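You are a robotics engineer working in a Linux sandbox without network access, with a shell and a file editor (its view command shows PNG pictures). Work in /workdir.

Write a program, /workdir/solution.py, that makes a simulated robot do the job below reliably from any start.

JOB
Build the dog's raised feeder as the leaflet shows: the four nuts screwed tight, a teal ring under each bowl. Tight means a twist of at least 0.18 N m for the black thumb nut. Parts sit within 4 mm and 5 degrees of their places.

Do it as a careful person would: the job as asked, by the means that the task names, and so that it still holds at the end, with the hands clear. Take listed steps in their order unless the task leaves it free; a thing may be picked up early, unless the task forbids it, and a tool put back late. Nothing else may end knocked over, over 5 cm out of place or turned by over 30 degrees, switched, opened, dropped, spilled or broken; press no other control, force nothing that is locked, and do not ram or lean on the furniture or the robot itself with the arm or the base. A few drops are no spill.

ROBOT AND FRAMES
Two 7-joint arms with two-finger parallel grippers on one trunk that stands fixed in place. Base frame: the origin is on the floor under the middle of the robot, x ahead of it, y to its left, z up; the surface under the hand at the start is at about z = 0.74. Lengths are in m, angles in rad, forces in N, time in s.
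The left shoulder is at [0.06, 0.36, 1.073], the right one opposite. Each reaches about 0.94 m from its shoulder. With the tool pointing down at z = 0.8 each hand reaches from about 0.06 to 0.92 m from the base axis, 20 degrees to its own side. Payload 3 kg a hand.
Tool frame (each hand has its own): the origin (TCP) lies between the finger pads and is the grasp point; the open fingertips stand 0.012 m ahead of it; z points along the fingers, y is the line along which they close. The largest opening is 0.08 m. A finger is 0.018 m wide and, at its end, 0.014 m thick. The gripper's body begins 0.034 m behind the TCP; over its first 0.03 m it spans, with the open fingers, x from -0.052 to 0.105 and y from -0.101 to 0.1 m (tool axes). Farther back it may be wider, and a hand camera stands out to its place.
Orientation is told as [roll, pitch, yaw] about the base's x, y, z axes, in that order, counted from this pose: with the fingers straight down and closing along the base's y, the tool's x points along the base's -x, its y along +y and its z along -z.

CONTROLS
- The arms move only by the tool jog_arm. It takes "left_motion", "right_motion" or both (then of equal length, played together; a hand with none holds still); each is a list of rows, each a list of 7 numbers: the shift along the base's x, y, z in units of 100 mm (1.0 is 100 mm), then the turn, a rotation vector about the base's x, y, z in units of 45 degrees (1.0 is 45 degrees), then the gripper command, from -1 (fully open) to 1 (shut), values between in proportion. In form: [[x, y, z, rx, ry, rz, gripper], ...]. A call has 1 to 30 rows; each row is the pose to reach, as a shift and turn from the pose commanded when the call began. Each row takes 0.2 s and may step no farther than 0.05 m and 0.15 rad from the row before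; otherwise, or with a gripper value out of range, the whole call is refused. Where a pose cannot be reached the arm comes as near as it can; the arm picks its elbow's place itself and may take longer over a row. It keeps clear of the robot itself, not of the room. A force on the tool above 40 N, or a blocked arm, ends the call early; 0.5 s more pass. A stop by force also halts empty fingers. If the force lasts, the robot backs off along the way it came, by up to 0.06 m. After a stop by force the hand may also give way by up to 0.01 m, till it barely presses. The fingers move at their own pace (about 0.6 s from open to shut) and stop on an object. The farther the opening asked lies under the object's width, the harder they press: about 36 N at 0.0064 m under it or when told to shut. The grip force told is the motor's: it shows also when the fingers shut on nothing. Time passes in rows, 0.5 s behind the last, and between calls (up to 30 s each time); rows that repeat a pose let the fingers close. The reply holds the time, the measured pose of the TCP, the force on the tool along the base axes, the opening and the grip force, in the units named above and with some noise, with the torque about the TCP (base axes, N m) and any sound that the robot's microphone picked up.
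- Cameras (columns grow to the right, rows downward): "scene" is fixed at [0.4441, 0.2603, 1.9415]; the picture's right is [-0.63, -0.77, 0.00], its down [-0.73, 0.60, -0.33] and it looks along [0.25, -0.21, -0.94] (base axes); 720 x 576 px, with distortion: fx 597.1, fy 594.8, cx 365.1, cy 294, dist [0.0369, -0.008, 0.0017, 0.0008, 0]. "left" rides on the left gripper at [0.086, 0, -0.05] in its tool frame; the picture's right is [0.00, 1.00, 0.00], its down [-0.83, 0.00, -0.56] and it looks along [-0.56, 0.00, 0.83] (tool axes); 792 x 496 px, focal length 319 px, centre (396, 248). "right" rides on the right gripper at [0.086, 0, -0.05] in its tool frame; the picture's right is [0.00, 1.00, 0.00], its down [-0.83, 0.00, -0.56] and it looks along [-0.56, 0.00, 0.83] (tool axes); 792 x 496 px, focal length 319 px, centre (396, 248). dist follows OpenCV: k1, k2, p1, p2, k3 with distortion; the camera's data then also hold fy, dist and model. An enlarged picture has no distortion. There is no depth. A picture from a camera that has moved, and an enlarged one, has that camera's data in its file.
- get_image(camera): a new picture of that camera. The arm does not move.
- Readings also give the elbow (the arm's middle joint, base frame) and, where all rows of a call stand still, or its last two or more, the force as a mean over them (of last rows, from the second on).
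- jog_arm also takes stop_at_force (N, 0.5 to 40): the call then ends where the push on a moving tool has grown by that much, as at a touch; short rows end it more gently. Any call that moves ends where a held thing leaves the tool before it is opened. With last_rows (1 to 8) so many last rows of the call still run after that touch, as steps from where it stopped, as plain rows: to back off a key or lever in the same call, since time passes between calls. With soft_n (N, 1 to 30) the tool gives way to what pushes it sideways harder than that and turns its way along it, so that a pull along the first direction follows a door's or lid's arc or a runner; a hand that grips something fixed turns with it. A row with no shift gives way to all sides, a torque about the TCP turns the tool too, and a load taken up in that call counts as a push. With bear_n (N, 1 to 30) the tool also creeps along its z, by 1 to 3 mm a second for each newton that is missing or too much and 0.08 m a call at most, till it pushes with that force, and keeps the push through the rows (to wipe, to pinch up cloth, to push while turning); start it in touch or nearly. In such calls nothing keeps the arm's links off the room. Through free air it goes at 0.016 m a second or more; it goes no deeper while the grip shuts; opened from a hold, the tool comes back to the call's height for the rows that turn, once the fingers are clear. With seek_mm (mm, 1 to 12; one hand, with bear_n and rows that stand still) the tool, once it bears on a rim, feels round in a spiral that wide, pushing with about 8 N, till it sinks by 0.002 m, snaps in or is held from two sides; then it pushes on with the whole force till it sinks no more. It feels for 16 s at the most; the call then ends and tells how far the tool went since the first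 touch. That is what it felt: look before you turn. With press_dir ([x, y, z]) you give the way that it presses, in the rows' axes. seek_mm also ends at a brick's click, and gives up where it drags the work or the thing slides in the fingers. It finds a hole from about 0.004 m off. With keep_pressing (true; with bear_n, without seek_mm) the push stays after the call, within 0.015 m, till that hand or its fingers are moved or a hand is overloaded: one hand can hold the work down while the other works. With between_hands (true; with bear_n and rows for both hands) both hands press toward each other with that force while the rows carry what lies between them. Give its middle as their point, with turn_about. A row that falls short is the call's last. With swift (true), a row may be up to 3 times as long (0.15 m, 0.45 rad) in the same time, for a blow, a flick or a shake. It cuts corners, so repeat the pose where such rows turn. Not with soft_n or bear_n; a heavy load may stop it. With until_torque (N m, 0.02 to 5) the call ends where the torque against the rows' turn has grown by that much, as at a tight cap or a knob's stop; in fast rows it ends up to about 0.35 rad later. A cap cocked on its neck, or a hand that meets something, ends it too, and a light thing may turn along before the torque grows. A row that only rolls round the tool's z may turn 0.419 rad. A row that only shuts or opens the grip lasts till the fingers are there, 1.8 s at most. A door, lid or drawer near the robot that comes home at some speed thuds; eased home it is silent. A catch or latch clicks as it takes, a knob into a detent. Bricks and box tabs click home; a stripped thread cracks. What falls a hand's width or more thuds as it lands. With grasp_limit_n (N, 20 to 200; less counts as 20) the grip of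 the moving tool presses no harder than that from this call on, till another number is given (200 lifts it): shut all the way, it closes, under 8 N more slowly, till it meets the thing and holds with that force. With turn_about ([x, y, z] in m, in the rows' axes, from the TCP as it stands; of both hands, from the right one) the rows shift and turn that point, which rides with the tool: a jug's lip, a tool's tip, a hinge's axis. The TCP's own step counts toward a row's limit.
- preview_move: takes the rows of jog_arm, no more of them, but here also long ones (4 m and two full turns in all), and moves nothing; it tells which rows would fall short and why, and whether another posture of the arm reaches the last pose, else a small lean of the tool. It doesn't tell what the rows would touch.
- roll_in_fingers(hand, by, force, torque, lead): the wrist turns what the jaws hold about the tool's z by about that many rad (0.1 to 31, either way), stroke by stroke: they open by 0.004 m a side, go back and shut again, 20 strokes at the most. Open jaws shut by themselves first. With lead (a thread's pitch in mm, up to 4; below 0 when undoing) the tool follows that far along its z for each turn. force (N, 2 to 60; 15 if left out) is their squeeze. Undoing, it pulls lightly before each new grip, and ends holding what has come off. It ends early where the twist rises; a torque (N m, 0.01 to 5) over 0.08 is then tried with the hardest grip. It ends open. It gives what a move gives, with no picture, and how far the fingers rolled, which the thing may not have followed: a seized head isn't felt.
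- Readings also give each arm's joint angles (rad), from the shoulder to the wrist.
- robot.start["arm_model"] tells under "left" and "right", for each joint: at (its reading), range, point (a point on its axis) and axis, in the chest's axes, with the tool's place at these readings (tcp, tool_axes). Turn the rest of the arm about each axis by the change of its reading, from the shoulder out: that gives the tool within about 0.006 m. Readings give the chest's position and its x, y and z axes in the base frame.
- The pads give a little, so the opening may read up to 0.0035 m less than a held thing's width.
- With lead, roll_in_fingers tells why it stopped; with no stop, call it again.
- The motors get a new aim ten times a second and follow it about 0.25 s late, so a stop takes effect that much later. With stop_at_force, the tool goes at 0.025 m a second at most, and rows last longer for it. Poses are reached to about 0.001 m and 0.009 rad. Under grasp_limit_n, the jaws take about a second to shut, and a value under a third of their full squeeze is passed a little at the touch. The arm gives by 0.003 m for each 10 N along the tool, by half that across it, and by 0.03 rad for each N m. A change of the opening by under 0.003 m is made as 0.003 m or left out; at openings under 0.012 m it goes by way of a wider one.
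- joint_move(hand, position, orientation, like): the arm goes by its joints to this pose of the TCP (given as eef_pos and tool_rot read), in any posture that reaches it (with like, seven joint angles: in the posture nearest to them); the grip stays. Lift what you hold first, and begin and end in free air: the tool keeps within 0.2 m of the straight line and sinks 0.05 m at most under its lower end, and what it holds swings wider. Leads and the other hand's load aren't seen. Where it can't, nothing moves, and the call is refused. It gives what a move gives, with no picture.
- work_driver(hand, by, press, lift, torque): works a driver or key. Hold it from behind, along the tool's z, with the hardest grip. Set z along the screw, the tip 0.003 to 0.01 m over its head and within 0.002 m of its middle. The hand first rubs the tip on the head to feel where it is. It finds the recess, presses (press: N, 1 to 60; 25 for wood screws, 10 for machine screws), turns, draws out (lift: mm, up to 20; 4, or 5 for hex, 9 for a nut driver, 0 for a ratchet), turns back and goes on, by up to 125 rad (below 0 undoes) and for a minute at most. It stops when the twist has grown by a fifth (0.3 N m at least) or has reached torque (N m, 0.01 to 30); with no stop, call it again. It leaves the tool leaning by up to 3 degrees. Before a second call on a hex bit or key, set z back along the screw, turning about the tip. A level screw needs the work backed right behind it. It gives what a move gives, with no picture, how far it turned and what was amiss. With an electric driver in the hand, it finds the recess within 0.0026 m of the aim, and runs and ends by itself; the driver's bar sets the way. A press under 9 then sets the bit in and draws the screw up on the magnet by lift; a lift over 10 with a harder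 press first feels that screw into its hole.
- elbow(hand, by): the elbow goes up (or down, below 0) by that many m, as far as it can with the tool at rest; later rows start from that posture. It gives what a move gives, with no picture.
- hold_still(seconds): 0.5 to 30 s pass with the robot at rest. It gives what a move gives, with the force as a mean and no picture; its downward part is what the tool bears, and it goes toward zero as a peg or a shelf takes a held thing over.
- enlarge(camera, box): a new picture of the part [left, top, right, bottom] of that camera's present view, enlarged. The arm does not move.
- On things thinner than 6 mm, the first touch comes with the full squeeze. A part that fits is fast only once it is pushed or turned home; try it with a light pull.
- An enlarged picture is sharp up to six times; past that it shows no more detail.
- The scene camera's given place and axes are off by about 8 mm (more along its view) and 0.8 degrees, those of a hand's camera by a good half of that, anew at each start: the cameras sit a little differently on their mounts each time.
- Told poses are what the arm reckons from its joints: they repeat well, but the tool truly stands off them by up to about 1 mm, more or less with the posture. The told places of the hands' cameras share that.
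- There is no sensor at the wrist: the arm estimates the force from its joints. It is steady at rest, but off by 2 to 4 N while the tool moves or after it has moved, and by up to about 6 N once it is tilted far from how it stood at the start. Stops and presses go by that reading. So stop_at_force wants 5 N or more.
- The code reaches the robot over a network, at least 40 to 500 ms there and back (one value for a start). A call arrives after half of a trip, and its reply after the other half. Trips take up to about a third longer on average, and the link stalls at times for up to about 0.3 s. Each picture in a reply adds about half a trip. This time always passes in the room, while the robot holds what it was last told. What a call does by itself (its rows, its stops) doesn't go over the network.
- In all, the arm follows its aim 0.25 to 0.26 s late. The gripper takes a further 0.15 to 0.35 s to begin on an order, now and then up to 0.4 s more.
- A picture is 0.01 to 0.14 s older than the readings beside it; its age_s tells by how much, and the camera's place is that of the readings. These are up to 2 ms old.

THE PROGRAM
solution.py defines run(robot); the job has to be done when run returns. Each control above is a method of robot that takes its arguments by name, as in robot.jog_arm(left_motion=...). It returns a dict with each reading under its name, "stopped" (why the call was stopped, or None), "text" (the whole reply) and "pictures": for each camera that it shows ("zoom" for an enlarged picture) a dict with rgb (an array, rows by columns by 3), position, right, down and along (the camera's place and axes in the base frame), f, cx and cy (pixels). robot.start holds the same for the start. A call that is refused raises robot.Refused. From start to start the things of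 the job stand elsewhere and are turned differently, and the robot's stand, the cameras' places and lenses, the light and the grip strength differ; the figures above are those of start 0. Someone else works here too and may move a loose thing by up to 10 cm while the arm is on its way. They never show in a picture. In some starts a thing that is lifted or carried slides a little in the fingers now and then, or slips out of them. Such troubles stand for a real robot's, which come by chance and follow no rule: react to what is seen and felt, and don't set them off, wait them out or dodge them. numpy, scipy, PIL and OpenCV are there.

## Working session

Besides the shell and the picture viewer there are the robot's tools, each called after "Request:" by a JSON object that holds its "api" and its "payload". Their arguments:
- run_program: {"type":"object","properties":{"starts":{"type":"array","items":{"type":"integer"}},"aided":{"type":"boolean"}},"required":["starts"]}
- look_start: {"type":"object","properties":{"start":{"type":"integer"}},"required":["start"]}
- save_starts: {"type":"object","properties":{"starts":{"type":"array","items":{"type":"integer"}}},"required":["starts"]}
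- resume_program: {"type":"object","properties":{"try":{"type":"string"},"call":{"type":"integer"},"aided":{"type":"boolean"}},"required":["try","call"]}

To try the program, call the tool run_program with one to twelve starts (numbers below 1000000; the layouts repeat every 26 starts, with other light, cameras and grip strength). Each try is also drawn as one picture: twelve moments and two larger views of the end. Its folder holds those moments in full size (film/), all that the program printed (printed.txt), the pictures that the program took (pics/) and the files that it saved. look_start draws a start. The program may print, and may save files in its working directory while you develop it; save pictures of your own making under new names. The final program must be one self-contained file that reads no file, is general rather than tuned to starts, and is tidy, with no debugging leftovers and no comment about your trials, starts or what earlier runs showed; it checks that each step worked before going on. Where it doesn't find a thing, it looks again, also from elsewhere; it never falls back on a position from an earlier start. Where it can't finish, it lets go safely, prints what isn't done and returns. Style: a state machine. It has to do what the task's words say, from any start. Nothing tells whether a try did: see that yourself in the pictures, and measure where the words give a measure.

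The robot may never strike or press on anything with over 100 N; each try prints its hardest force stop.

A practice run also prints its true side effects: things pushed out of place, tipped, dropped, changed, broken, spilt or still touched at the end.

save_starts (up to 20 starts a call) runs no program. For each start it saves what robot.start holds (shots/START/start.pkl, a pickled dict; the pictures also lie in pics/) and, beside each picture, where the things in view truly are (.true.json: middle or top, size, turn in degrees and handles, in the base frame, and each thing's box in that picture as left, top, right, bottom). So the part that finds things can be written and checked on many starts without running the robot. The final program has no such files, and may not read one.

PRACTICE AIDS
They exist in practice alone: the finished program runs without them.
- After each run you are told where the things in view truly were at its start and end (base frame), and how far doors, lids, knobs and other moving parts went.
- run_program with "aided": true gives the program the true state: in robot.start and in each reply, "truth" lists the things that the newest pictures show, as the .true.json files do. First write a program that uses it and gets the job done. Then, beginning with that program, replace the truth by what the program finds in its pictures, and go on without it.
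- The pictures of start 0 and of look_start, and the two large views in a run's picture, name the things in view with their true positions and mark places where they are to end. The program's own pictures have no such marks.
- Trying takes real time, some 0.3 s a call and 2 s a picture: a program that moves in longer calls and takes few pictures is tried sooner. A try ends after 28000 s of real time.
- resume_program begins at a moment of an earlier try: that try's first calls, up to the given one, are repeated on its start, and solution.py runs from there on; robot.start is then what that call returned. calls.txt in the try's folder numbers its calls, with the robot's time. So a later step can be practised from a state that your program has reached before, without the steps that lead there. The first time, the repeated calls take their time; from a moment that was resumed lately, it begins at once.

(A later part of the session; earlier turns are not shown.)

```bash
cd /workdir/dev; cat src/c_parts.py src/d_scan.py
```

```text
# ---------------------------------------------------------------- the parts

TABLE, BOARD = 0.740, 0.748
BASE_TOP, PLATE_TOP, ROD_TIP = 0.7606, 0.8406, 0.859
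RODS = [(-0.07, 0.16), (0.07, 0.16), (-0.07, -0.16), (0.07, -0.16)]
HOLES = [(0, 0.078), (0, -0.078)]
HALF = np.array([0.09, 0.18])
ROD_TIPS = np.array([(*rod, ROD_TIP - BASE_TOP) for rod in RODS])
RISERS = np.array([(-0.126, 0.048, 0.014), (0.126, 0.048, 0.014)])


def tube(shape, outer, inner, low, high):
    for z, up in ((low, -1), (high, 1)):
        shape.rim(outer, z, 1, up).lid(inner, outer, z)
    return shape.barrel(outer, low, high)


def leg_shape():
    shape = tube(Shape("white"), 14.05 * MM, 0, -34.3 * MM, 34.3 * MM)
    return shape.rim(4.5 * MM, 35 * MM, 0, 1).rim(4.5 * MM, -35 * MM, 0, -1)


def nut_shape():
    shape = Shape("black", spacing=1.5 * MM)
    shape.rim(13.3 * MM, 9.8 * MM, 1, 1).lid(0, 13.3 * MM, 9.8 * MM).barrel(14.1 * MM, -4.3 * MM, 9 * MM)
    shape.rim(14 * MM, -4.3 * MM, 1, -1).lid(0, 14 * MM, -4.3 * MM)
    shape.rim(8.9 * MM, -9.8 * MM, 1, -1).barrel(8.9 * MM, -9.8 * MM, -4.3 * MM)
    return shape.rim(4.1 * MM, 10 * MM, 0, 1).rim(4.1 * MM, -10 * MM, 0, -1)


def ring_shape():
    shape = Shape("teal", [0.063 * way for way in (X, Y, -X, -Y)], 6 * MM)
    tube(shape, 69.9 * MM, 59 * MM, 5.6 * MM, 7.1 * MM)
    shape.rim(61.7 * MM, -7.3 * MM, 1, -1).lid(59 * MM, 61.7 * MM, -7.3 * MM)
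    return shape.rim(59 * MM, 7.1 * MM, -1, 1).rim(59 * MM, -7.3 * MM, -1, -1)


def bowl_shape():
    shape = Shape("grey", [0.062 * way + 0.024 * Z for way in (X, Y, -X, -Y)], 5 * MM)
    return shape.rim(67.2 * MM, 23.8 * MM, 0, 1).rim(56 * MM, 23.8 * MM, 0, 1)


def base_shape():
    marks = [(x, 0.8 * y, 0) for x, y in RODS] + [(*hole, 0) for hole in HOLES]
    return Shape("bamboo", marks, 5 * MM).slab(HALF, -16.7 * MM, 0)


def plate_shape():
    shape = Shape("bamboo", [(0, 0, 0)] + [(x, 0.85 * y, 0) for x, y in RODS], 5 * MM)
    shape.slab(HALF - 0.2 * MM, -9.8 * MM, 0)
    for hole in HOLES:
        shape.rim(63.7 * MM, 0, -1, 1, hole).rim(63.7 * MM, -9.8 * MM, -1, -1, hole)
        shape.lid(63.7 * MM, 90 * MM, 0, hole)
    for rod in RODS:
        shape.rim(4.65 * MM, 0, 0, 1, rod)
    return shape


def with_rods(shape, tip):
    """Adds the ends of the four rods, their tips at this height."""
    shape.spacing = 0.8 * MM
    for rod in RODS:
        shape.barrel(3.9 * MM, tip - 16 * MM, tip - 1.5 * MM, rod).lid(0, 2.9 * MM, tip, rod)
        shape.rim(2.9 * MM, tip, 0, 1, rod).rim(3.9 * MM, tip - 1.2 * MM, 1, 1, rod)
    return shape


def board_shape(half, rows):
    marks = grid([-0.9, 0, 0.9], rows, [0]) * [*half, 0]
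    return Shape("grey", marks, 8 * MM).slab(np.array(half), -8 * MM, 0, 5 * MM)


def drum(radius, low, high):
    angles = span(0, 330, 30) * DEG
    return np.array([(radius * np.cos(a), radius * np.sin(a), z) for a in angles for z in (low, high)])


def block(half, thickness):
    return grid([-half[0], half[0]], [-half[1], half[1]], [-thickness, 0])


def standing(height, yaws=(0,)):
    return frame(height * Z) @ turn(Z, np.array(yaws) * DEG)


def lying(yaws):
    return standing(13.5 * MM, yaws) @ turn(Y, 90 * DEG)


def grips(place, tilts, slope=0.0, flips=(0,)):
    """Ways to hold a part, each with a cost: poses of the tool in the part's frame."""
    start = frame(place) @ turn(X, -slope)
    return [((tilt / 30) ** 2, start @ turn(Z, flip * DEG) @ turn(Y, tilt * DEG) @ DOWN)
            for tilt in sorted(tilts, key=abs) for flip in flips]


@dataclass(eq=False)
class Kind:
    name: str
    count: int
    shape: Shape
    body: np.ndarray      # corners of a hull round it
    stances: np.ndarray   # the poses in which it can rest on level ground at the origin
    step: float           # of the search grid
    sure: float           # the match that counts as found
    windows: list = ()    # drums that one can see through
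    seats: list = ()      # where it belongs, in the base's frame
    twins: np.ndarray = None  # the turns that leave it looking the same
    grips: list = ()
    width: float = 0.0    # between the shut jaws
    opening: float = 0.0  # of the jaws to take it and to let it go
    drop: float = 0.0     # it is let go this far above its seat

    @property
    def radius(self):
        return self.body[:, 0].max()

    @property
    def slab(self):
        return len(self.body) == 8


DOWN = frame(axes=np.diag([-1, 1, -1]))
SPINS = turn(Z, span(0, 350, 10) * DEG)
PARTS_HALF, BOWLS_HALF = (0.185, 0.145), (0.155, 0.155)

PARTS_BOARD = Kind("parts board", 1, board_shape(PARTS_HALF, [-0.9, -0.6]), block(PARTS_HALF, 8 * MM),
                   standing(8 * MM, span(-15, 15, 3)), 10 * MM, 0.4)
BOWL_BOARD = Kind("bowl board", 1, board_shape(BOWLS_HALF, [-0.9, 0, 0.9]), block(BOWLS_HALF, 8 * MM),
                  standing(8 * MM, span(-45, 41, 4)), 10 * MM, 0.4)
BASE = Kind("base", 1, base_shape(), block(HALF, 17 * MM), standing(BASE_TOP - TABLE, span(-24, 24, 3)),
            7 * MM, 0.5)
PLATE = Kind("top", 1, plate_shape(), block(HALF, 10 * MM), standing(24 * MM, span(-87, 90, 3)), 7 * MM, 0.55,
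             windows=[drum(63 * MM, -10 * MM, 0) + (*hole, 0) for hole in HOLES],
             seats=[(0, 0, 0.08)], twins=SPINS[::18], grips=grips(-4 * MM * Z, [0]),
             width=0.0277, opening=0.056, drop=1 * MM)
LEG = Kind("leg", 4, leg_shape(), drum(14 * MM, -35 * MM, 35 * MM),
           np.r_[standing(35 * MM), lying(span(0, 165, 15))], 4 * MM, 0.5,
           seats=[(*rod, 0.035) for rod in RODS], twins=np.r_[SPINS, turn(Y, np.pi) @ SPINS],
           grips=grips(24 * MM * Z, span(-90, 90, 5)), width=0.0266, opening=0.042, drop=8 * MM)
NUT = Kind("nut", 4, nut_shape(), drum(14 * MM, -10 * MM, 10 * MM),
           np.r_[standing(10 * MM), standing(10 * MM) @ DOWN, lying(span(0, 330, 30))], 3 * MM, 0.5,
           seats=[(*rod, 0.0975) for rod in RODS], twins=SPINS,
           grips=grips(2.5 * MM * Z, span(-180, 175, 5)), width=0.0268, opening=0.042, drop=1 * MM)
RING = Kind("ring", 2, ring_shape(), drum(70 * MM, -7 * MM, 7 * MM), standing(8 * MM), 4 * MM, 0.5,
            windows=[drum(58 * MM, -7 * MM, 7 * MM)],
            seats=[(*hole, 0.0752) for hole in HOLES], twins=SPINS,
            grips=grips((0, 0.0645, 0.010), span(-30, 30, 10), flips=(0, 180)),
            width=0.0098, opening=0.036, drop=5 * MM)
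BOWL = Kind("bowl", 2, bowl_shape(), np.r_[drum(68 * MM, 22 * MM, 24 * MM), drum(46 * MM, -24 * MM, 0)],
            standing(24.5 * MM), 3 * MM, 0.55, seats=[(*hole, 0.0615) for hole in HOLES], twins=SPINS,
            grips=grips((0, 0.054, 0.0105), span(-20, 20, 10), 12.6 * DEG, (0, 180)),
            width=0.004, opening=0.042, drop=28 * MM)
ORDER = (LEG, PLATE, NUT, RING, BOWL)
WITH_RODS = {BASE: with_rods(base_shape(), ROD_TIP - BASE_TOP), PLATE: with_rods(plate_shape(), ROD_TIP - PLATE_TOP)}


def colour_at(kind, views, spots):
    """Above zero where the pictures have the thing's colour; NaN where none shows the spot."""
    total, seen = 0, 0
    for view in views:
        shown = view.shows(spots)
        total = total + shown * np.tanh(view.likeness(kind.shape.colour, view.project(spots)).min(-1))
        seen = seen + shown
    return np.where(seen > 0, total / np.maximum(seen, 1), np.nan)


def promising(kind, views, places, stance):
    """The places where the pictures have the thing's colour on its body and less of it around."""
    colour = functools.partial(colour_at, kind, views)
    marks, misses = carry(stance, kind.shape.marks), np.zeros(len(places))
    for mark in marks:
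        value = colour(places + mark)
        misses += np.where(np.isnan(value), 0.4, value < 0)
        places, misses = (values[misses <= len(marks) / 3] for values in (places, misses))
    limit = 4000 if stance[2, 2] > 0.9 else 600
    if len(marks) == 1 and len(places) > limit:
        around = np.nan_to_num([colour(places + marks[0] + way) for way in drum(24 * MM, 0, 0)[::4]])
        places = places[np.argsort(around.mean(0) - colour(places + marks[0]))[:limit]]
    return frame(places) @ stance


def evidence(kind, poses, views, gap, stride=1):
    """The match of the outline at each pose, and for a leg or nut also that of the dark hole."""
    outline = match(kind.shape, poses, views, gap, stride)
    if kind not in (LEG, NUT):
        return outline
    total, count = np.zeros((2, len(poses)))
    for view, end in itertools.product(views, (kind.body[0, 2], kind.body[1, 2])):
        spots = carry(poses, np.r_[[end * Z], drum(7 * MM, end, end)[::4]])
        sight = at(view.eye) - spots[:, 0]
        facing = np.sign(end) * (unit(sight) * poses[:, :3, 2]).sum(1) > 0.5
        weight = facing * view.shows(spots).all(1) * (view.focal / norm(sight, axis=1)) ** 2
        light = sample(view.log, view.project(spots)).mean(-1)
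        total += weight * np.tanh(np.maximum(light[:, 1:].min(1) - light[:, 0], 0) / 0.25)
        count += weight
    return np.where(count > 0, 0.65 * outline + 0.35 * total / (count + 1e-9), 0.85 * outline)


def settle(kind, pose, views, firm=False):
    """The fitted pose of a thing that rests near the given one, and how well it matches.
    Firm says that its height and lean are known well."""
    large = kind.body.max() > 0.05
    level = firm or kind.slab and kind is not PLATE
    tilt = 0.3 * DEG if level else 3 * DEG
    freedom = [10 * MM, 10 * MM, (0.5 if firm else 2 if level else 6) * MM, tilt, tilt, 8 * DEG]
    reaches = [9, 7, 5, 3, 2, 1, 1] if large else [4, 3, 2, 1.2, 0.8]
    pose, found = fit(kind.shape, pose, views, freedom, MM * np.array(reaches))
    return pose, evidence(kind, pose[None], views, 1.5 * MM)[0] * (0.7 + 0.3 * found)


def cover(views, kind, pose):
    """Tells the views what a thing hides."""
    corners = carry(pose, kind.body)
    for view, face in itertools.product(views, (0, 1) if kind.windows else (0,)):
        view.hide(corners, corners[:, 2].max() - 1.2 * MM, [carry(pose, window[face::2]) for window in kind.windows])


def search(kind, views, places, count):
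    """Up to a count of things that rest on the ground at these places: their poses and matches."""
    poses = np.concatenate([promising(kind, views, places, stance) for stance in kind.stances])
    if len(poses) > 1500:
        rough = evidence(kind, poses, views, kind.step, len(kind.shape.edges) // 30 | 1)
        poses = poses[np.argsort(-rough)[:1500]]
    scores, found = evidence(kind, poses, views, 0.7 * kind.step, 3), []
    for _ in range(count + 3):
        if len(found) == count or not (scores > 0.2).any():
            break
        here, fits = norm(at(poses) - at(poses[scores.argmax()]), axis=1) < max(kind.radius, 40 * MM), []
        while len(fits) < 4 and (scores[here] > 0.6 * max([0.3] + [score for _, score in fits])).any():
            best = poses[(scores * here).argmax()]
            fits.append(settle(kind, best, views))
            scores[(norm(at(poses) - at(best), axis=1) < 2.5 * kind.step) & (poses[:, :3, 2] @ best[:3, 2] > 0.5)] = 0
        pose, score = max(fits, key=lambda item: item[1])
        scores[norm(at(poses) - at(pose), axis=1) < 1.7 * kind.radius] = 0
        if score > kind.sure:
            found.append((pose, score))
            cover(views, kind, pose)
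            near = (norm(at(poses) - at(pose), axis=1) < 0.12) & (scores > 0) & (len(found) < count)
            scores[near] = evidence(kind, poses[near], views, 0.7 * kind.step, 3)
    return found


def find_hold(kind, hold, views):
    """Where a part truly sits in the fingers, near where it is thought to; None if it is not seen."""
    tool, small = views[0].tool, kind in (LEG, NUT)
    slides = grid(span(-9, 9, 3) * MM, [0], span(-6, 12, 3) * MM, span(-24, 24, 6) * DEG)
    poses = tool @ frame(slides[:, :3]) @ turn(Y, slides[:, 3]) @ hold
    scores = match(kind.shape, poses, views, 2 * MM, 3) - 3 * norm(slides * [1, 1, 1, 0.05], axis=1)
    freedom = [3 * MM, MM, 3 * MM, (0.7 if small else 3) * DEG, 4 * DEG, (0.7 if small else 2) * DEG]
    fits = [fit(kind.shape, pose, views, freedom, MM * np.array([3, 2, 1.2, 0.8, 0.5]), tool)
            for pose in (tool @ hold, poses[scores.argmax()])]
    pose, found = fits[bool(fits[1][1] > fits[0][1] + 0.05)]
    return inv(tool) @ pose if found > 0.35 else None


def find_seated(kind, seat, views):
    """The pose of a part if the pictures show it in this seat, else None."""
    sunk = 3.5 * MM * (kind is NUT)
    freedom = [3 * MM, 3 * MM, 4 * MM, 3 * DEG, 3 * DEG, 1 * DEG]
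    pose, _ = fit(kind.shape, shifted(seat, -sunk * Z), views, freedom, MM * np.array([4, 3, 2, 1.2, 0.8]))
    off = at(pose) - at(seat) + sunk * Z
    placed = norm(off[:2]) < 4 * MM and abs(off[2]) < 3.5 * MM + sunk and lean(pose) < (4 if kind.radius > 0.05 else 12) * DEG
    coloured = kind is not BOWL or not (colour_at(kind, views, carry(pose, kind.shape.marks)) < 0).sum() > 1
    return pose if placed and coloured and match(kind.shape, pose[None], views, 1.5 * MM)[0] > 0.45 else None


# ---------------------------------------------------------------- taking stock

AREA = (0.53, 1.0), (-0.58, 0.66)


def levelled(kind, pose, floor):
    """The pose made to rest squarely on the floor, as far as it nearly does."""
    stance = kind.stances[abs(lean(kind.stances) - lean(pose)).argmin()]
    error, place = lean(stance) - lean(pose), at(pose).copy()
    if abs(error) > (10 if kind in (LEG, NUT) else 1.2) * DEG:
        return pose
    if abs(floor + at(stance)[2] - place[2]) < 4 * MM:
        place[2] = floor + at(stance)[2]
    return frame(place) @ turn(unit(np.cross(Z, pose[:3, 2])), error) @ frame(axes=pose[:3, :3])


def floors(kind, bench, points):
    """The height of the ground that a thing of this kind would rest on at each point."""
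    if kind.slab:
        return np.full(len(points), BOARD if kind is PLATE else TABLE)
    level = ground(points, columns([part for part in bench.parts if part.kind.slab]))
    return level if kind in (LEG, NUT) else np.maximum(level, BOARD)


def find_loose(kind, bench, views, memories):
    """Adds to the bench the loose things of a kind: first where they were, then anywhere."""
    def add(pose):
        bench.parts.append(Part(kind, levelled(kind, pose, floors(kind, bench, at(pose)[None])[0])))

    for memory in memories:
        pose, score = settle(kind, memory.pose, views)
        if bench.missing(kind) and score > kind.sure + 0.05:
            add(pose)
            cover(views, kind, pose)
    if bench.missing(kind):
        places = grid(*(span(*limits, kind.step) for limits in AREA), [0])
        places[:, 2] = floors(kind, bench, places)
        if kind is PLATE:
            places = np.r_[places, places - 13 * MM * Z]
        solid = (BASE, PARTS_BOARD) if kind.slab else (BOWL, LEG, NUT)
        for column in columns(bench.loose(*solid) + bench.seated(*solid)):
            places = places[beside(places, column) > 10 * MM]
        for pose, _ in search(kind, views, places, bench.missing(kind)):
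            add(pose)


def find_frame(known, views):
    """A bench with the base, and with the top and the legs under it if the top is on."""
    bench, legs = Bench([], known.spoiled), known.seated(LEG)
    if len(legs) == LEG.count:
        seat = frame(PLATE.seats[0])
        tops = [settle(PLATE, known.base.pose @ seat, views)]
        if tops[0][1] < PLATE.sure and known.seated(PLATE):
            places = grid(*(span(*limits, PLATE.step) for limits in AREA), [PLATE_TOP - 24 * MM])
            tops = search(PLATE, views, places, 1)
        for pose, score in tops:
            if score > PLATE.sure and abs(at(pose)[2] - PLATE_TOP) < 4 * MM and lean(pose) < 2 * DEG:
                yaw = heading(known.base.pose) + wrapped(2 * (heading(pose) - heading(known.base.pose))) / 2
                bench.parts = [Part(BASE, frame((*at(pose)[:2], BASE_TOP)) @ turn(Z, yaw))]
                bench.parts += bench.free_seats(LEG) + bench.free_seats(PLATE)
                cover(views, PLATE, pose)
                return bench
    find_loose(BASE, bench, views, known.loose(BASE))
    return bench


def recognise(known, views):
    """A new bench from the pictures, helped by what was known before."""
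    bench = find_frame(known, views)
    if not bench.parts:
        return bench
    for kind in (BOWL, RING, NUT) if bench.seated(PLATE) else (LEG,):
        for seat in bench.free_seats(kind):
            was = next((part for part in known.seated(kind) if part.seat == seat.seat), None)
            hidden = kind is RING and was and any(bowl.seat == seat.seat for bowl in bench.seated(BOWL))
            if hidden or find_seated(kind, seat.pose, views) is not None:
                bench.parts.append(replace(seat, tight=bool(was and was.tight)))
                cover(views, kind, seat.pose)
    for kind in (PLATE, BOWL, RING, PARTS_BOARD, BOWL_BOARD, LEG, NUT):
        find_loose(kind, bench, views, known.loose(kind))
    return bench
```

```bash
cd /workdir/dev; cat src/d_plan.py
```

```text
# ---------------------------------------------------------------- room and reach

@dataclass(eq=False)
class Part:
    kind: Kind
    pose: np.ndarray
    seat: int = None  # which of its kind's seats it is in
    tight: bool = False


def columns(parts):
    """The room that the parts take, as upright columns with rounded corners:
    rows of x, y, heading, half length, half width, corner radius, top."""
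    rows = []
    for part in parts:
        kind, pose = part.kind, part.pose
        top, way = carry(pose, kind.body)[:, 2].max(), heading(pose)
        if kind.slab:
            rows.append((*at(pose)[:2], way, *kind.body[-1, :2], 0, top))
        else:
            x, y = pose[:2, 2] * kind.body[:, 2].max()
            rows.append((*at(pose)[:2], np.arctan2(y, x), np.hypot(x, y), 0, kind.radius, top))
        if kind is BASE:
            rows += [(x, y, 0, 0, 0, 4 * MM, z) for x, y, z in carry(pose, ROD_TIPS)]
        if kind is PARTS_BOARD:
            rows += [(x, y, way, 7 * MM, 0.092, 0, z) for x, y, z in carry(pose, RISERS)]
    return np.reshape(rows, (-1, 7))


def beside(points, column):
    """The level distance of points from a column; below zero inside it."""
    x, y, way, length, width, radius, _ = column
    spot = (points[..., 0] - x + 1j * (points[..., 1] - y)) * np.exp(-1j * way)
    return corner_distance(abs(spot.real) - length, abs(spot.imag) - width) - radius


def corner_distance(a, b):
    return np.hypot(np.maximum(a, 0), np.maximum(b, 0)) + np.minimum(np.maximum(a, b), 0)


def ground(points, obstacles):
    """The height of what lies under each point."""
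    level = np.full(points.shape[:-1], TABLE)
    for column in obstacles:
        level = np.where(beside(points, column) < 0, np.maximum(level, column[-1]), level)
    return level


def clearance(points, radii, obstacles, enough=30 * MM):
    """For each set of balls, its least distance from the obstacles. The height of a bare point
    (a fingertip) is well known, and so counts three times."""
    worth, bottoms = np.where(radii > 0, 1, 3), points[..., 2] - radii
    least = np.minimum(((points[..., 2] - TABLE) * worth - radii).min(1), enough)
    for column in obstacles:
        sets, balls = np.nonzero((bottoms < column[-1] + enough) & (least[:, None] > 3 * MM))
        near = points[sets, balls]
        distance = corner_distance(beside(near, column), (near[:, 2] - column[-1]) * worth[balls])
        np.minimum.at(least, sets, distance - radii[balls])
    return least


def balls(x, y, z, radius):
    """Balls (x, y, z, radius) that fill a box given in mm."""
    middles = [span(low + radius, high - radius, 1.2 * radius) for low, high in (x, y, z)]
    return MM * grid(*middles, [radius])


HAND = np.concatenate([
    balls((-24, 24), (-104, 104), (-64, -32), 10), balls((-32, 32), (-104, 104), (-112, -58), 17),
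    balls((-55, -26), (-20, 20), (-83, -40), 8), balls((72, 110), (-23, 23), (-83, -45), 19),
    balls((25, 85), (-14, 14), (-96, -68), 14), balls((-30, 30), (-100, 100), (-160, -100), 30),
    balls((-46, 46), (-46, 46), (-290, -90), 46)])
FINGER = MM * np.array([(x, y, z) for x in (-9, 0, 9) for y, z in (
    (0, 12), (7, 12), (14, 12), (15, 3), (16, -6), (22, -14), (27, -22), (29, -30))])
SHOULDERS = {"left": np.array([0.06, 0.36, 1.073]), "right": np.array([0.06, -0.36, 1.073])}
SIDES = {"left": 1, "right": -1}


WRIST = MM * np.array([(0, y, 0, 52) for y in (-80, -55, -30, -5)] + [(0, 20, 0, 42)]
                      + [(x, -90, 0, 36) for x in (-50, -80, -110, -140)])


def wrist(hand, tools):
    """The wrist's pose at these poses of the tool: x leads away from the shoulder, y along its joint."""
    along = tools[:, :3, 2]
    flange = at(tools) - 0.207 * along
    joint = unit(np.cross(flange - SHOULDERS[hand], along))
    place = flange - 0.088 * np.cross(along, joint)
    way = unit(place - SHOULDERS[hand])
    return frame(place, np.stack([way, joint, np.cross(way, joint)], -1))


def hand_clearance(hand, tools, opening, obstacles):
    fingers = np.concatenate(both_fingers(FINGER, opening))
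    points = [carry(tools, np.r_[HAND[:, :3], fingers]), carry(wrist(hand, tools), WRIST[:, :3])]
    return clearance(np.concatenate(points, 1), np.r_[HAND[:, 3], 0 * fingers[:, 0], WRIST[:, 3]], obstacles)


def coordinates(hand, tools):
    """Tool poses as place, swing of the fingers away from straight down, roll about them as the
    wrist counts it, and the bearing from the shoulder."""
    along, out = tools[..., :3, 2], at(tools) - SHOULDERS[hand]
    swing = unit(np.cross(-Z, along)) * np.arccos(np.clip(-along[..., 2:], -1, 1))
    bearing, middle = np.arctan2(out[..., 1], out[..., 0]), -45 * DEG * SIDES[hand]
    roll = wrapped(heading(inv(turn(swing)) @ tools @ DOWN) - bearing - middle) + middle
    return at(tools), swing, roll, bearing


def strain(hand, tools):
    """How near the arm comes to its limits at each pose; infinite beyond them."""
    wrists = wrist(hand, tools)
    length, way = norm(at(wrists) - SHOULDERS[hand], axis=1), wrists[:, :3, 0]
    elbow = np.arccos(np.clip((length ** 2 + 0.0475) / (0.786 * length), -1, 1))
    bend = np.arccos(np.clip((way * tools[:, :3, 2]).sum(1), -1, 1)) - elbow + 21 * DEG
    roll = SIDES[hand] * coordinates(hand, tools)[2]
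    slack = np.array([(0.7205 - length) / (10 * MM), bend / (12 * DEG),
                      (164 * DEG - abs(roll + 45 * DEG)) / (30 * DEG), -tools[:, 2, 2] / 0.2 - 2])
    cost = (np.maximum(slack, 0.1) ** -2).sum(0) + 0.1 * abs(roll)
    return np.where((slack > 0.3).all(0), cost, np.inf)


def easiest(hand, tools, extra, opening, obstacles):
    """The index and cost of the tool pose that is best for reach, for room and for an extra cost."""
    floor = extra + (strain(hand, tools) + strain(hand, shifted(tools, 0.08 * Z))) / 2
    best, least = 0, np.inf
    nearby = [column for column in obstacles if beside(at(tools[0]), column) < 0.28]
    for some in np.array_split(np.argsort(floor), len(tools) // 32 + 1):
        some = some[floor[some] < least]
        if not len(some):
            break
        room = hand_clearance(hand, tools[some], opening, nearby)
        cost = floor[some] + np.where(room > 3 * MM, (12 * MM / np.maximum(room, MM)) ** 2, np.inf)
        if cost.min() < least:
            best, least = some[cost.argmin()], cost.min()
    return best, least


# ---------------------------------------------------------------- plans

UPRIGHT_REACH = 0.79
RAISES = MM * np.array([0, 2, 4, 6, 8])


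@dataclass(eq=False)
class Transfer:
    """One hand takes a part and puts it down at a target."""
    cost: float
    hand: str
    part: Part
    pick: np.ndarray    # the tool's pose
    hold: np.ndarray    # the part's pose in the tool's frame
    put: np.ndarray     # the tool's pose
    target: Part
    misses: int = 0


def squared(pose):
    """The pose of a round part, spun about its axis till its y is level."""
    axis = pose[:3, 2]
    level = unit(np.cross(Z, axis) if abs(axis[2]) < 0.999 else np.cross(axis, X))
    return frame(at(pose), np.c_[np.cross(level, axis), level, axis])


def cheapest(plans):
    return min(filter(None, plans), key=lambda plan: plan.cost, default=None)


@dataclass(eq=False)
class Bench:
    """What is known of the things on the table, and how to move them."""
    parts: list = field(default_factory=list)
    spoiled: list = field(default_factory=list)  # poses of the tool that led to trouble

    def loose(self, *kinds):
        return [part for part in self.parts if part.kind in kinds and part.seat is None]

    def seated(self, *kinds):
        return [part for part in self.parts if part.kind in kinds and part.seat is not None]

    def missing(self, kind):
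        return kind.count - len(self.loose(kind) + self.seated(kind))

    @property
    def base(self):
        return self.loose(BASE)[0]

    def free_seats(self, kind):
        taken = [part.seat for part in self.seated(kind)]
        return [Part(kind, self.base.pose @ frame(place), seat)
                for seat, place in enumerate(kind.seats) if seat not in taken]

    def obstacles(self, without=None):
        return columns([part for part in self.parts if part is not without])

    def changed(self, old, new):
        return Bench([part for part in self.parts if part is not old] + [new], self.spoiled)

    def move_base(self, pose):
        change = pose @ inv(self.base.pose)
        for part in [self.base, *self.seated(*ORDER)]:
            part.pose = change @ part.pose

    def shortfall(self):
        """How far the base has to come nearer for a hand to stand upright over each rod."""
        tips = carry(self.base.pose, ROD_TIPS)
        limits = [x + np.sqrt(np.maximum(UPRIGHT_REACH ** 2 - (tips[:, 1] - y) ** 2, 0))
                  for x, y, _ in SHOULDERS.values()]
        distance = (tips[:, 0] - np.max(limits, 0)).max()
        return distance if distance > 6 * MM else 0.0

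    def drawn_base(self):
        return Part(BASE, shifted(self.base.pose, -self.shortfall() * X))

    def in_the_way(self, part):
        return beside(carry(part.pose, part.kind.body), columns([self.drawn_base()])[0]).min() < 8 * MM

    def with_top_on(self):
        """The bench as it will be when the base is near and carries the legs and the top."""
        later = Bench(self.loose(PARTS_BOARD, BOWL_BOARD, NUT, RING, BOWL) + [self.drawn_base()])
        later.parts += [seat for kind in (LEG, PLATE, NUT) for seat in later.free_seats(kind)]
        return later

    def wariness(self, tools):
        """An extra cost for poses like those that led to trouble."""
        return sum(4.0 * (norm(at(tools) - at(bad), axis=1) < 0.02) * (norm(tools - bad, axis=(1, 2)) < 0.3)
                   for bad in self.spoiled)

    def takings(self, part, grips):
        """The ways to take a part, the simplest grips first: the grip's cost, the whole cost,
        the hand, the tool's pose and the part's pose in the tool's frame."""
        kind, obstacles = part.kind, self.obstacles(part)
        twins = (part.pose if kind.slab else squared(part.pose)) @ kind.twins
        shorts, ups = grid([0, 8 * MM], RAISES).T[..., None, None]
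        for (price, grip), hand in itertools.product(grips, HANDS):
            poses = twins[abs((twins @ grip)[:, 2, 1] - grip[2, 1]) < 0.2]
            picks = flat(shifted(poses @ grip, ups * Z - shorts * (poses @ grip)[:, :3, 2] * [1, 1, 0]))
            extra = np.repeat(ups / (10 * MM) + shorts / (5 * MM), len(poses)) + self.wariness(picks)
            best, cost = easiest(hand, picks, extra, kind.opening, obstacles)
            if np.isfinite(cost):
                yield price, price + cost, hand, picks[best], inv(picks[best]) @ poses[best % len(poses)]

    def giving(self, hand, part, hold, target, near, loyalty=0.1):
        """The cost and the tool's pose for putting a held part at its target, rolled little from near."""
        kind = part.kind
        drops = RAISES / 2 + MM if target.seat is None else kind.drop + RAISES * (5 if kind is LEG else 1)
        puts = flat(shifted(target.pose @ kind.twins @ inv(hold), drops[:, None, None] * Z))
        rolling = abs(coordinates(hand, puts)[2] - coordinates(hand, near)[2])
        extra = np.repeat(np.arange(len(drops)) / 2, len(kind.twins)) + loyalty * rolling + self.wariness(puts)
        best, cost = easiest(hand, puts, extra, kind.opening, self.obstacles(part))
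        return cost, puts[best]

    def transfers(self, part, targets, slack=np.inf):
        """For each target the best way to move the part there, or None; it stops looking when
        no grip is left that could come within the slack of the best way of all."""
        plans, costs = [None] * len(targets), np.full(len(targets), np.inf)
        for price, taking, hand, pick, hold in self.takings(part, part.kind.grips):
            if price + 1 > min(costs.max(), costs.min() + slack):
                break
            for index in np.flatnonzero(taking + 0.5 < costs):
                giving, put = self.giving(hand, part, hold, targets[index], pick)
                if taking + giving < costs[index]:
                    costs[index] = taking + giving
                    plans[index] = Transfer(costs[index], hand, part, pick, hold, put, targets[index])
        return plans

    def handy(self, part):
        """Whether the part is easy to take, also with a hand that leans to reach far."""
        leaning = [grip for grip in part.kind.grips if np.isclose(grip[0], 1)]
        return any(cost < 4.5 for _, cost, *_ in self.takings(part, leaning))

    def mounting(self, kind):
        """The easiest transfer of the best pairing of loose parts and free seats."""
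        seats = self.free_seats(kind)
        table = [self.transfers(part, seats) for part in self.loose(kind)]
        pairings = ([plans[seat] for plans, seat in zip(table, order)]
                    for order in itertools.permutations(range(len(seats)), len(table)))
        return cheapest(min(pairings, key=lambda plans: sum(min(p.cost, 50) if p else 60 for p in plans)))

    def spots(self, part, later, count):
        """The roomiest places on each board to put a part down, now and for later."""
        things, found = np.r_[self.obstacles(part), later.obstacles(part)], []
        for board in self.loose(PARTS_BOARD, BOWL_BOARD):
            inner = board.kind.body[-1, :2] - 0.7 * part.kind.radius - 12 * MM
            points = carry(board.pose, grid(*(span(-half, half, 6 * MM) for half in inner), [0]))
            room = np.min([beside(points, thing) - 0.5 * (thing[-1] - BOARD) - part.kind.radius
                           for thing in things if thing[-1] > BOARD + 4 * MM], 0)
            merit = np.minimum(room, 25 * MM) - 0.05 * abs(points[:, 0] - 0.68)
            for _ in range(count):
                best = np.where(room > 0, merit, -1).argmax()
                found += [points[best]] * bool(room[best] > 0)
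                room[norm(points - points[best], axis=1) < 30 * MM] = 0
        return found

    def parking(self, part, later):
        """A transfer to a place where the part will be easy to take later."""
        targets = [Part(part.kind, frame(spot) @ part.kind.stances[0]) for spot in self.spots(part, later, 8)]
        targets = [target for target in targets if later.changed(part, target).handy(target)]
        return cheapest(self.transfers(part, targets, slack=0)) if targets else None

    def relaying(self, part):
        """A transfer to a place or stance from which the part can go on toward a seat."""
        kind, plans = part.kind, []
        stances = [stance for stance in kind.stances[::-2].tolist() + [kind.stances[0]] if stance[2][2] > -0.5]
        targets = [Part(kind, frame(spot) @ stance) for spot in self.spots(part, self, 3) for stance in stances]
        firsts = sorted(filter(None, self.transfers(part, targets) if targets else ()), key=lambda plan: plan.cost)
        for first in firsts:
            if len(plans) < 4:
                onward = cheapest(self.changed(part, first.target).transfers(first.target, self.free_seats(kind), 0))
                plans += [replace(first, cost=first.cost + onward.cost)] if onward else []
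        return cheapest(plans)

    def next_transfer(self):
        """The transfer to do next. Nuts that the base or the top would get in the way of move first."""
        kind = next(kind for kind in ORDER if self.free_seats(kind))
        plans = []
        if kind in (LEG, PLATE):
            later = self.with_top_on()
            plans = [self.parking(nut, later) for nut in self.loose(NUT) if not later.handy(nut)]
        if kind is not PLATE or not any(plans) and not self.shortfall():
            plans.append(self.mounting(kind))
        plan = cheapest(plans)
        if self.shortfall() and kind in (LEG, PLATE):
            blocked = any(map(self.in_the_way, self.loose(LEG, NUT)))
            if plan is None and kind is LEG and blocked:
                return cheapest(map(self.relaying, filter(self.in_the_way, self.loose(LEG))))
            return plan if plan and (blocked or plan.cost < 4) else None
        return plan or cheapest(map(self.relaying, self.loose(kind)))
```

```bash
cd /workdir/dev; cat src/e_rig.py src/f_job.py
```

```text
# ---------------------------------------------------------------- the robot

OPEN, SHUT = 0.08, 0.0
FINGER_WHITE = np.concatenate(both_fingers(MM * grid([9], span(11.5, 13, 0.5), span(-4, 7, 1)), OPEN))


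class Trouble(Exception):
    """A step did not go as planned."""


def between(hand, start, goal, shares):
    """Poses on the straight way, rolling the way round that the wrist allows."""
    a, b = (np.r_[place, swing, roll + bearing]
            for place, swing, roll, bearing in (coordinates(hand, pose) for pose in (start, goal)))
    steps = a + np.outer(shares, b - a)
    return frame(steps[:, :3]) @ turn(steps[:, 3:6]) @ turn(Z, steps[:, 6]) @ DOWN


def steps_needed(hand, start, goal, speed):
    way = between(hand, start, goal, span(0, 1, 0.1))
    turning = max(norm(turn_between(a, b)) for a, b in zip(way, way[1:])) / 0.1
    return max(norm(at(goal) - at(start)) / (0.2 * speed), turning / 0.14)


def eased(steps):
    """Shares of the way that start and end gently and grow by 1 / steps at most."""
    for count in itertools.count(1):
        sizes = np.minimum(0.4 * np.minimum(np.arange(count, 0, -1), np.arange(1, count + 1)), 1)
        if sizes.sum() >= steps:
            return np.cumsum(sizes) / sizes.sum()


class Rig:
    """Both arms with their cameras."""

    def __init__(self, robot):
        self.robot, self.now = robot, robot.start
        self.aim = {hand: self.tool(hand) for hand in HANDS}
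        self.jaws = dict.fromkeys(HANDS, OPEN)
        self.lenses = {}

    def read(self, hand, what):
        return np.asarray(self.now[f"{hand}_{what}"], float)

    def tool(self, hand):
        axes = Rotation.from_euler("xyz", self.read(hand, "tool_rot")).as_matrix()
        return frame(self.read(hand, "eef_pos"), axes) @ DOWN

    def rows(self, hand, poses):
        start, twist, rows = self.aim[hand], np.zeros(3), []
        for pose in poses:
            short = turn_between(start, pose)
            twist = min(short, short - 2 * np.pi * unit(short), key=lambda way: norm(way - twist))
            shift, jaws = at(pose) - at(start), 1 - 2 * self.jaws[hand] / OPEN
            rows.append([*map(float, np.r_[shift / 0.1, twist / (45 * DEG), jaws])])
        return rows

    def act(self, control, aims, **arguments):
        """Runs a control and keeps track of the poses commanded. Returns why it stopped, if it did."""
        self.now = getattr(self.robot, control)(**arguments)
        stopped = self.now["stopped"]
        for hand, aim in aims.items():
            tool = self.tool(hand)
            arrived = norm(at(tool) - at(aim)) < 2.5 * MM and norm(turn_between(aim, tool)) < 0.025
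            self.aim[hand] = between(hand, aim, tool, [0.3])[0] if arrived and not stopped else tool
        return stopped

    def jog(self, paths, **options):
        rows = {f"{hand}_motion": self.rows(hand, path) for hand, path in paths.items()}
        return self.act("jog_arm", {hand: path[-1] for hand, path in paths.items()}, **rows, **options)

    def move(self, goals, speed=0.24, **options):
        """Takes hands straight to their goals. Returns whether a touch that was watched for ended it."""
        shares = eased(max(steps_needed(hand, self.aim[hand], goal, speed) for hand, goal in goals.items()))
        paths = {hand: between(hand, self.aim[hand], goal, shares) for hand, goal in goals.items()}
        for first in range(0, len(shares), 30):
            stopped = self.jog({hand: path[first:first + 30] for hand, path in paths.items()}, **options)
            if stopped and "as much as was asked" in stopped:
                return True
            if stopped:
                raise Trouble(stopped)
        return False

    def grip(self, hands, opening):
        self.jaws.update(dict.fromkeys(hands, opening))
        self.jog({hand: [self.aim[hand]] for hand in hands})

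    def screw(self, hand, torque):
        """Turns the nut between the fingers down its thread. Returns whether the twist was reached."""
        for _ in range(5):
            self.now = self.robot.roll_in_fingers(hand=hand, by=31, force=15, torque=torque, lead=1.25)
            self.aim[hand], self.jaws[hand] = self.tool(hand), NUT.opening
            if self.now["stopped"]:
                return "rose to the torque" in self.now["stopped"]
        return False

    def unwind(self, hand, goal):
        """Goes to an upright pose nearby, and back to the arm's posture at the start."""
        self.act("joint_move", {hand: goal}, hand=hand, position=at(goal).tolist(),
                 orientation=[0, 0, float(heading(goal @ DOWN))], like=list(self.robot.start[f"{hand}_joint angles"]))

    def view(self, hand, picture):
        view = View(picture, *self.lenses[hand])
        for corners in np.concatenate(both_fingers(FINGER_BLOCKS, self.read(hand, "width"))):
            view.hide(carry(view.tool, corners))
        return view

    def look(self, hand):
        return self.view(hand, self.robot.get_image(camera=hand)["pictures"][hand])

    def enlarge(self, hand, view, points, border=10):
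        """An enlarged picture of the part of the hand's present view that holds these points."""
        pixels = view.project(points)
        low, high = pixels.min(0) - border, pixels.max(0) + border
        size = view.size * np.clip(((high - low) / view.size).max(), 1 / 6, 1)
        corner = np.clip((low + high - size) / 2, 0, view.size - size)
        box = [int(value) for value in (*corner, *(corner + size))]
        return self.robot.enlarge(camera=hand, box=box)["pictures"]["zoom"]

    def calibrate(self, hand):
        """Finds how the hand's camera sits and its colour cast, from its open fingers."""
        view = View(self.robot.get_image(camera=hand)["pictures"][hand])
        mount, _ = find_mount([view], OPEN)
        view.eye = view.tool @ mount
        zooms = [View(self.enlarge(hand, view, carry(view.tool, edges.reshape(-1, 3))))
                 for edges in both_fingers(FINGER_EDGES, OPEN)]
        mount, found = find_mount(zooms + [view], OPEN, mount)
        view.eye = view.tool @ mount
        self.lenses[hand] = mount, np.median(sample(view.tint(), view.project(carry(view.tool, FINGER_WHITE))), 0)
        return found


# ---------------------------------------------------------------- the job

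CRUISE = 0.96
TIGHT = 0.4  # N m, as the wrist reckons it
PATIENCE = 14


def station(x, y, z, tilt=0, yaw=0):
    return frame((x, y, z)) @ turn(Z, yaw * DEG) @ turn(Y, -tilt * DEG) @ DOWN


REST = {"left": station(0.45, 0.48, 1.08), "right": station(0.45, -0.48, 1.08)}
# Where the left and the right hand look from: at first, then from nearer, then from the sides.
TOURS = [[(station(0.56, 0.25, 1.05), station(0.56, -0.25, 1.05)),
          (station(0.68, 0.15, 1.06, -10), station(0.68, -0.42, 1.06, -10)),
          (station(0.68, 0.45, 1.06, -10), station(0.68, -0.12, 1.06, -10)),
          (station(0.80, 0.30, 1.00, 8), station(0.78, -0.25, 1.00, 8))],
         [(station(x, y, 0.98, tilt), station(x, y - 0.55, 0.98, tilt))
          for x, tilt in ((0.62, -15), (0.74, 0)) for y in (0.08, 0.28, 0.48)],
         [(station(x, 0.4, 0.98, 0, -90), station(x, -0.3, 0.98, 0, 90)) for x in (0.6, 0.8)]]


class State(Enum):
    CALIBRATE = auto()
    SURVEY = auto()
    DECIDE = auto()
    DRAW_NEAR = auto()
    FETCH = auto()
    CARRY = auto()
    LOWER = auto()
    RELEASE = auto()
    TIGHTEN = auto()
    RECOVER = auto()
    FINISH = auto()


def above(pose, height=CRUISE):
    return shifted(pose, (height - at(pose)[2]) * Z)


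class Job:
    """The state machine: each state is a method that returns the next state."""

    def __init__(self, robot):
        self.rig, self.bench = Rig(robot), Bench()
        self.plan, self.carrying = None, False
        self.troubles, self.surveyed = 0, False

    def run(self):
        state = State.CALIBRATE
        while state:
            try:
                state = getattr(self, state.name.lower())()
            except (Trouble, self.rig.robot.Refused) as trouble:
                print(f"{state.name.lower()}: {trouble}")
                self.troubles += 1
                if state is State.FINISH or self.troubles > PATIENCE + 2:
                    break
                state = State.RECOVER
        for item in self.undone():
            print("Not done:", item)

    def undone(self):
        """What is still to do, in words."""
        counts = [(kind.count - len(self.bench.seated(kind)), f"{kind.name}(s) not in place") for kind in ORDER]
        counts.append((sum(not nut.tight for nut in self.bench.seated(NUT)), "nut(s) not tight"))
        return [f"{count} {what}" for count, what in counts if count]

    # ------------------------------------------------------------ moving and looking

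    def rise(self, hands, speed=0.2):
        goals = {hand: above(self.rig.aim[hand]) for hand in hands if at(self.rig.aim[hand])[2] < CRUISE - 5 * MM}
        if goals:
            self.rig.move(goals, speed)

    def travel(self, hand, goal, speed=0.24):
        """Takes a hand over everything to a pose, the other hand out of its way."""
        self.rise(HANDS)
        other = HANDS[hand == "left"]
        if norm(at(self.rig.aim[other]) - at(REST[other])) > 0.02:
            self.rig.move({other: REST[other]})
        self.rig.move({hand: above(goal, max(at(goal)[2], CRUISE))}, speed)
        if at(goal)[2] < CRUISE:
            self.rig.move({hand: goal}, 0.15)

    def feel(self, goals, speed=0.025, force=9):
        """Lowers hands till they arrive or touch something. Returns how far from its goal the worst is."""
        self.rig.move(goals, speed, stop_at_force=force)
        return max(norm(at(self.rig.tool(hand)) - at(goal)) for hand, goal in goals.items())

    def views(self, hand, *details):
        """A picture, and an enlarged one of each set of points."""
        view = self.rig.look(hand)
        return [view] + [self.rig.view(hand, self.rig.enlarge(hand, view, points)) for points in details]

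    def cover_all(self, views, *but):
        for part in self.bench.parts:
            if part not in but:
                cover(views, part.kind, part.pose)

    def track_part(self, hand, part):
        """Fits a loose part anew from close by. Returns how it has moved."""
        kind, old = part.kind, part.pose
        views = self.views(hand, *[carry(old, 1.5 * kind.body)] * (kind in (LEG, NUT)))
        self.cover_all(views, part)
        pose, score = settle(kind, old, views, firm=True)
        if score < kind.sure - 0.1:
            raise Trouble(f"the {kind.name} is not where it was")
        part.pose = levelled(kind, pose, floors(kind, self.bench, at(pose)[None])[0])
        return part.pose @ inv(old)

    def track_frame(self, views, *but):
        """Fits the base, or the top if it is on, anew. Returns how it has moved."""
        old, slab = self.bench.base.pose, (self.bench.seated(PLATE) or [self.bench.base])[0]
        self.cover_all(views, slab, *but)
        freedom = [5 * MM, 5 * MM, 0.5 * MM, 0.1 * DEG, 0.1 * DEG, 1.5 * DEG]
        pose, found = fit(slab.kind.shape, slab.pose, views[:1], freedom, MM * np.array([7, 5, 3, 2]))
        pose, found = fit(WITH_RODS[slab.kind], pose, views, freedom, MM * np.array([2.5, 1.5, 1, 0.6]))
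        if found < 0.3:
            raise Trouble(f"the {slab.kind.name} is not where it was")
        self.bench.move_base(frame((*at(pose)[:2], BASE_TOP)) @ turn(Z, heading(pose)))
        return self.bench.base.pose @ inv(old)

    def rod_ends(self, seats):
        return [tip + drum(14 * MM, -20 * MM, 8 * MM) for tip in carry(self.bench.base.pose, ROD_TIPS[seats])]

    # ------------------------------------------------------------ states

    def calibrate(self):
        for hand in HANDS:
            for pose in (station(0.6, SIDES[hand] * 0.25, 1.0), station(0.7, SIDES[hand] * 0.3, 1.0), None):
                if self.rig.calibrate(hand) > 0.6 or pose is None:
                    break
                self.rig.move({hand: pose})
        return State.SURVEY

    def survey(self):
        """Finds every part; where one is missing, looks again from elsewhere."""
        pictures, self.rig.jaws = [], dict.fromkeys(HANDS, OPEN)
        for tour in TOURS:
            for poses in tour:
                self.rig.move(dict(zip(HANDS, poses)))
                pictures += [self.rig.look(hand) for hand in HANDS]
            bench = recognise(self.bench, [picture.copy() for picture in pictures])
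            if not any(map(bench.missing, (PARTS_BOARD, BOWL_BOARD, BASE, *ORDER))):
                break
        missing = [kind.name for kind in (BASE, *ORDER) if bench.missing(kind)]
        if missing:
            print("Not found:", ", ".join(missing))
            return State.FINISH
        self.bench, self.surveyed = bench, True
        return State.DECIDE

    def decide(self):
        self.plan = None
        if not self.undone():
            return State.FINISH if self.surveyed else State.SURVEY
        surveyed, self.surveyed = self.surveyed, False
        if not all(nut.tight for nut in self.bench.seated(NUT)):
            return State.TIGHTEN
        self.plan = self.bench.next_transfer()
        if self.plan:
            return State.FETCH
        if self.bench.shortfall():
            return State.DRAW_NEAR
        if not surveyed:
            return State.SURVEY
        print("The next part is out of the hands' reach.")
        return State.FINISH

    def draw_near(self):
        """Both hands draw the base toward the robot by its near rods."""
        def holds():
            tips = carry(self.bench.base.pose, ROD_TIPS[[0, 2]])
            return {hand: station(x, y, z - 10 * MM) for hand, (x, y, z) in zip(HANDS, tips)}

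        self.rise(HANDS)
        self.rig.grip(HANDS, LEG.opening)
        self.rig.move({hand: above(pose) for hand, pose in holds().items()})
        self.track_frame([self.rig.look(hand) for hand in HANDS])
        self.rig.move({hand: shifted(pose, 0.03 * Z) for hand, pose in holds().items()}, 0.15)
        if self.feel(holds()) > 4 * MM:
            raise Trouble("something is in the fingers' way")
        self.rig.grip(HANDS, SHUT)
        if any(abs(self.rig.read(hand, "width") - 7 * MM) > 4 * MM for hand in HANDS):
            raise Trouble("a hand missed its rod")
        drawn = self.bench.drawn_base().pose
        self.rig.move({hand: drawn @ inv(self.bench.base.pose) @ self.rig.aim[hand] for hand in HANDS}, 0.02)
        self.bench.move_base(drawn)
        self.rig.grip(HANDS, LEG.opening)
        self.rise(HANDS)
        self.track_frame([self.rig.look(hand) for hand in HANDS])
        return State.DECIDE

    def fetch(self):
        """Looks at the part from close by, takes it and lifts it."""
        plan, rig = self.plan, self.rig
        hand, kind = plan.hand, plan.part.kind
        rig.jaws[hand] = kind.opening
        self.travel(hand, shifted(plan.pick, (0.13 if kind is PLATE else 0.06) * Z))
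        moved = self.track_part(hand, plan.part)
        plan.pick = moved @ plan.pick
        rig.move({hand: shifted(plan.pick, 0.04 * Z)}, 0.1)
        if self.feel({hand: plan.pick}) > 3 * MM:
            self.bench.spoiled.append(plan.pick)
            raise Trouble(f"the hand did not get to the {kind.name}")
        rig.grip([hand], SHUT)
        if not max(kind.width - 4 * MM, 1.5 * MM) < rig.read(hand, "width") < kind.width + 4 * MM:
            self.bench.spoiled.append(plan.pick)
            raise Trouble(f"the fingers missed the {kind.name}")
        self.carrying = True
        self.rise([hand], 0.12)
        return State.CARRY

    def carry(self):
        """Brings the part over its target, and measures both there."""
        plan = self.plan
        hand, kind, target = plan.hand, plan.part.kind, plan.target
        speed = 0.24 if kind in (LEG, NUT) else 0.15
        self.travel(hand, self.hover(ROD_TIP + 0.03), speed)
        details = [carry(self.rig.tool(hand) @ plan.hold, 1.3 * kind.body)] * (kind in (LEG, NUT))
        if target.seat is not None and kind in (LEG, NUT, PLATE):
            details += self.rod_ends([1, 3] if kind is PLATE else [target.seat])
        views = self.views(hand, *details)
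        hold = find_hold(kind, plan.hold, views)
        plan.hold = plan.hold if hold is None else hold
        cover(views, kind, views[0].tool @ plan.hold)
        if target.seat is not None:
            target.pose = self.track_frame(views, plan.part) @ target.pose
        cost, plan.put = self.bench.giving(hand, plan.part, plan.hold, target, plan.put, loyalty=2)
        if np.isinf(cost):
            raise Trouble(f"the {kind.name} sits too badly in the fingers")
        return State.LOWER

    def hover(self, height):
        """The tool's pose over the target with the held part's lowest point at this height."""
        plan = self.plan
        lowest = carry(plan.put @ plan.hold, plan.part.kind.body)[:, 2].min()
        return shifted(plan.put, (height - lowest) * Z)

    def lower(self):
        """Lowers the part to its target; onto rods, it feels for them if it meets their tips."""
        plan, rig = self.plan, self.rig
        hand, kind, put = plan.hand, plan.part.kind, plan.put
        rig.move({hand: self.hover(ROD_TIP + 0.02)}, 0.1)
        if plan.target.seat is not None and kind in (LEG, NUT, PLATE):
            rig.move({hand: self.hover(ROD_TIP + 4 * MM)}, 0.05)
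            entered = self.hover(ROD_TIP - 7 * MM)
            if self.feel({hand: entered}, 0.007, 7) > 3 * MM:
                rig.jog({hand: [rig.aim[hand]] * 3}, bear_n=9, seek_mm=4, press_dir=[0, 0, -1])
            if at(rig.tool(hand))[2] > at(entered)[2] + 3 * MM:
                return self.missed()
            put = above(rig.aim[hand], min(at(put)[2], at(rig.aim[hand])[2]))
        else:
            rig.move({hand: shifted(put, min(0.025, at(rig.aim[hand])[2] - at(put)[2]) * Z)}, 0.1)
        if self.feel({hand: put}, 0.02, 12) > (40 if kind is LEG and plan.target.seat is not None else 4) * MM:
            return self.missed()
        return State.RELEASE

    def missed(self):
        self.plan.misses += 1
        if self.plan.misses == 3:
            self.bench.spoiled.append(self.plan.put)
            raise Trouble(f"the {self.plan.part.kind.name} does not go into its place")
        self.rise([self.plan.hand], 0.05)
        return State.CARRY

    def release(self):
        """Lets the part go, draws back, and checks that it sits where it should."""
        plan = self.plan
        hand, kind, target = plan.hand, plan.part.kind, plan.target
        self.carrying = False
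        self.rig.grip([hand], kind.opening)
        self.bench = self.bench.changed(plan.part, target)
        self.rise([hand], 0.15)
        if target.seat is None:
            self.track_part(hand, target)
        else:
            views = self.views(hand, *[carry(target.pose, 1.5 * kind.body)] * (kind in (LEG, NUT)))
            self.track_frame([view.copy() for view in views[:1]])
            self.cover_all(views, target)
            if find_seated(kind, target.pose, views) is None:
                raise Trouble(f"the {kind.name} does not sit in its place")
        return State.DECIDE

    def tighten(self):
        """Screws a nut down with an upright hand, till the twist is reached."""
        nut, rig = next(nut for nut in self.bench.seated(NUT) if not nut.tight), self.rig
        hand = min(HANDS, key=lambda hand: norm(at(nut.pose) - SHOULDERS[hand]))
        bearing = coordinates(hand, nut.pose)[3]
        rig.jaws[hand] = NUT.opening
        self.travel(hand, station(*at(nut.pose)[:2], 0.92, 0, bearing / DEG))
        views = self.views(hand, carry(nut.pose, 1.5 * NUT.body))
        self.track_frame([views[0].copy()])
        pose = find_seated(NUT, nut.pose, views)
        if pose is None:
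            raise Trouble("the nut is not on its rod")
        grasp = station(*at(nut.pose)[:2], np.clip(at(pose)[2], 0.851, 0.858) + 6 * MM, 0, bearing / DEG)
        rig.move({hand: shifted(grasp, 0.025 * Z)}, 0.1)
        if self.feel({hand: grasp}) > 3 * MM:
            raise Trouble("the hand did not get to the nut")
        twisted = rig.screw(hand, TIGHT)
        rig.grip([hand], NUT.opening)
        self.rise([hand])
        rig.unwind(hand, station(*at(nut.pose)[:2], CRUISE + 0.02, 0, bearing / DEG))
        rig.move({hand: shifted(grasp, 0.06 * Z)}, 0.15)
        views = self.views(hand, carry(nut.pose, 1.5 * NUT.body))
        self.track_frame([views[0].copy()])
        pose = find_seated(NUT, nut.pose, views)
        if not twisted or pose is None or at(pose)[2] > 0.8545:
            raise Trouble("the nut is not tight")
        nut.tight = True
        return State.DECIDE

    def recover(self):
        """Sets down what is still held where it came from, and frees both hands."""
        rig, plan = self.rig, self.plan
        carrying, self.carrying = self.carrying, False
        if carrying and rig.read(plan.hand, "width") > 1.5 * MM:
            self.travel(plan.hand, shifted(plan.pick, 0.05 * Z), 0.12)
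            self.feel({plan.hand: shifted(plan.pick, 2 * MM * Z)})
        rig.jaws = {hand: max(opening, LEG.opening) for hand, opening in rig.jaws.items()}
        rig.jog({hand: [rig.aim[hand]] for hand in HANDS})
        self.rise(HANDS, 0.1)
        return State.SURVEY if self.troubles < PATIENCE else State.FINISH

    def finish(self):
        self.rise(HANDS)
        self.rig.move(REST)


def run(robot):
    Job(robot).run()
```

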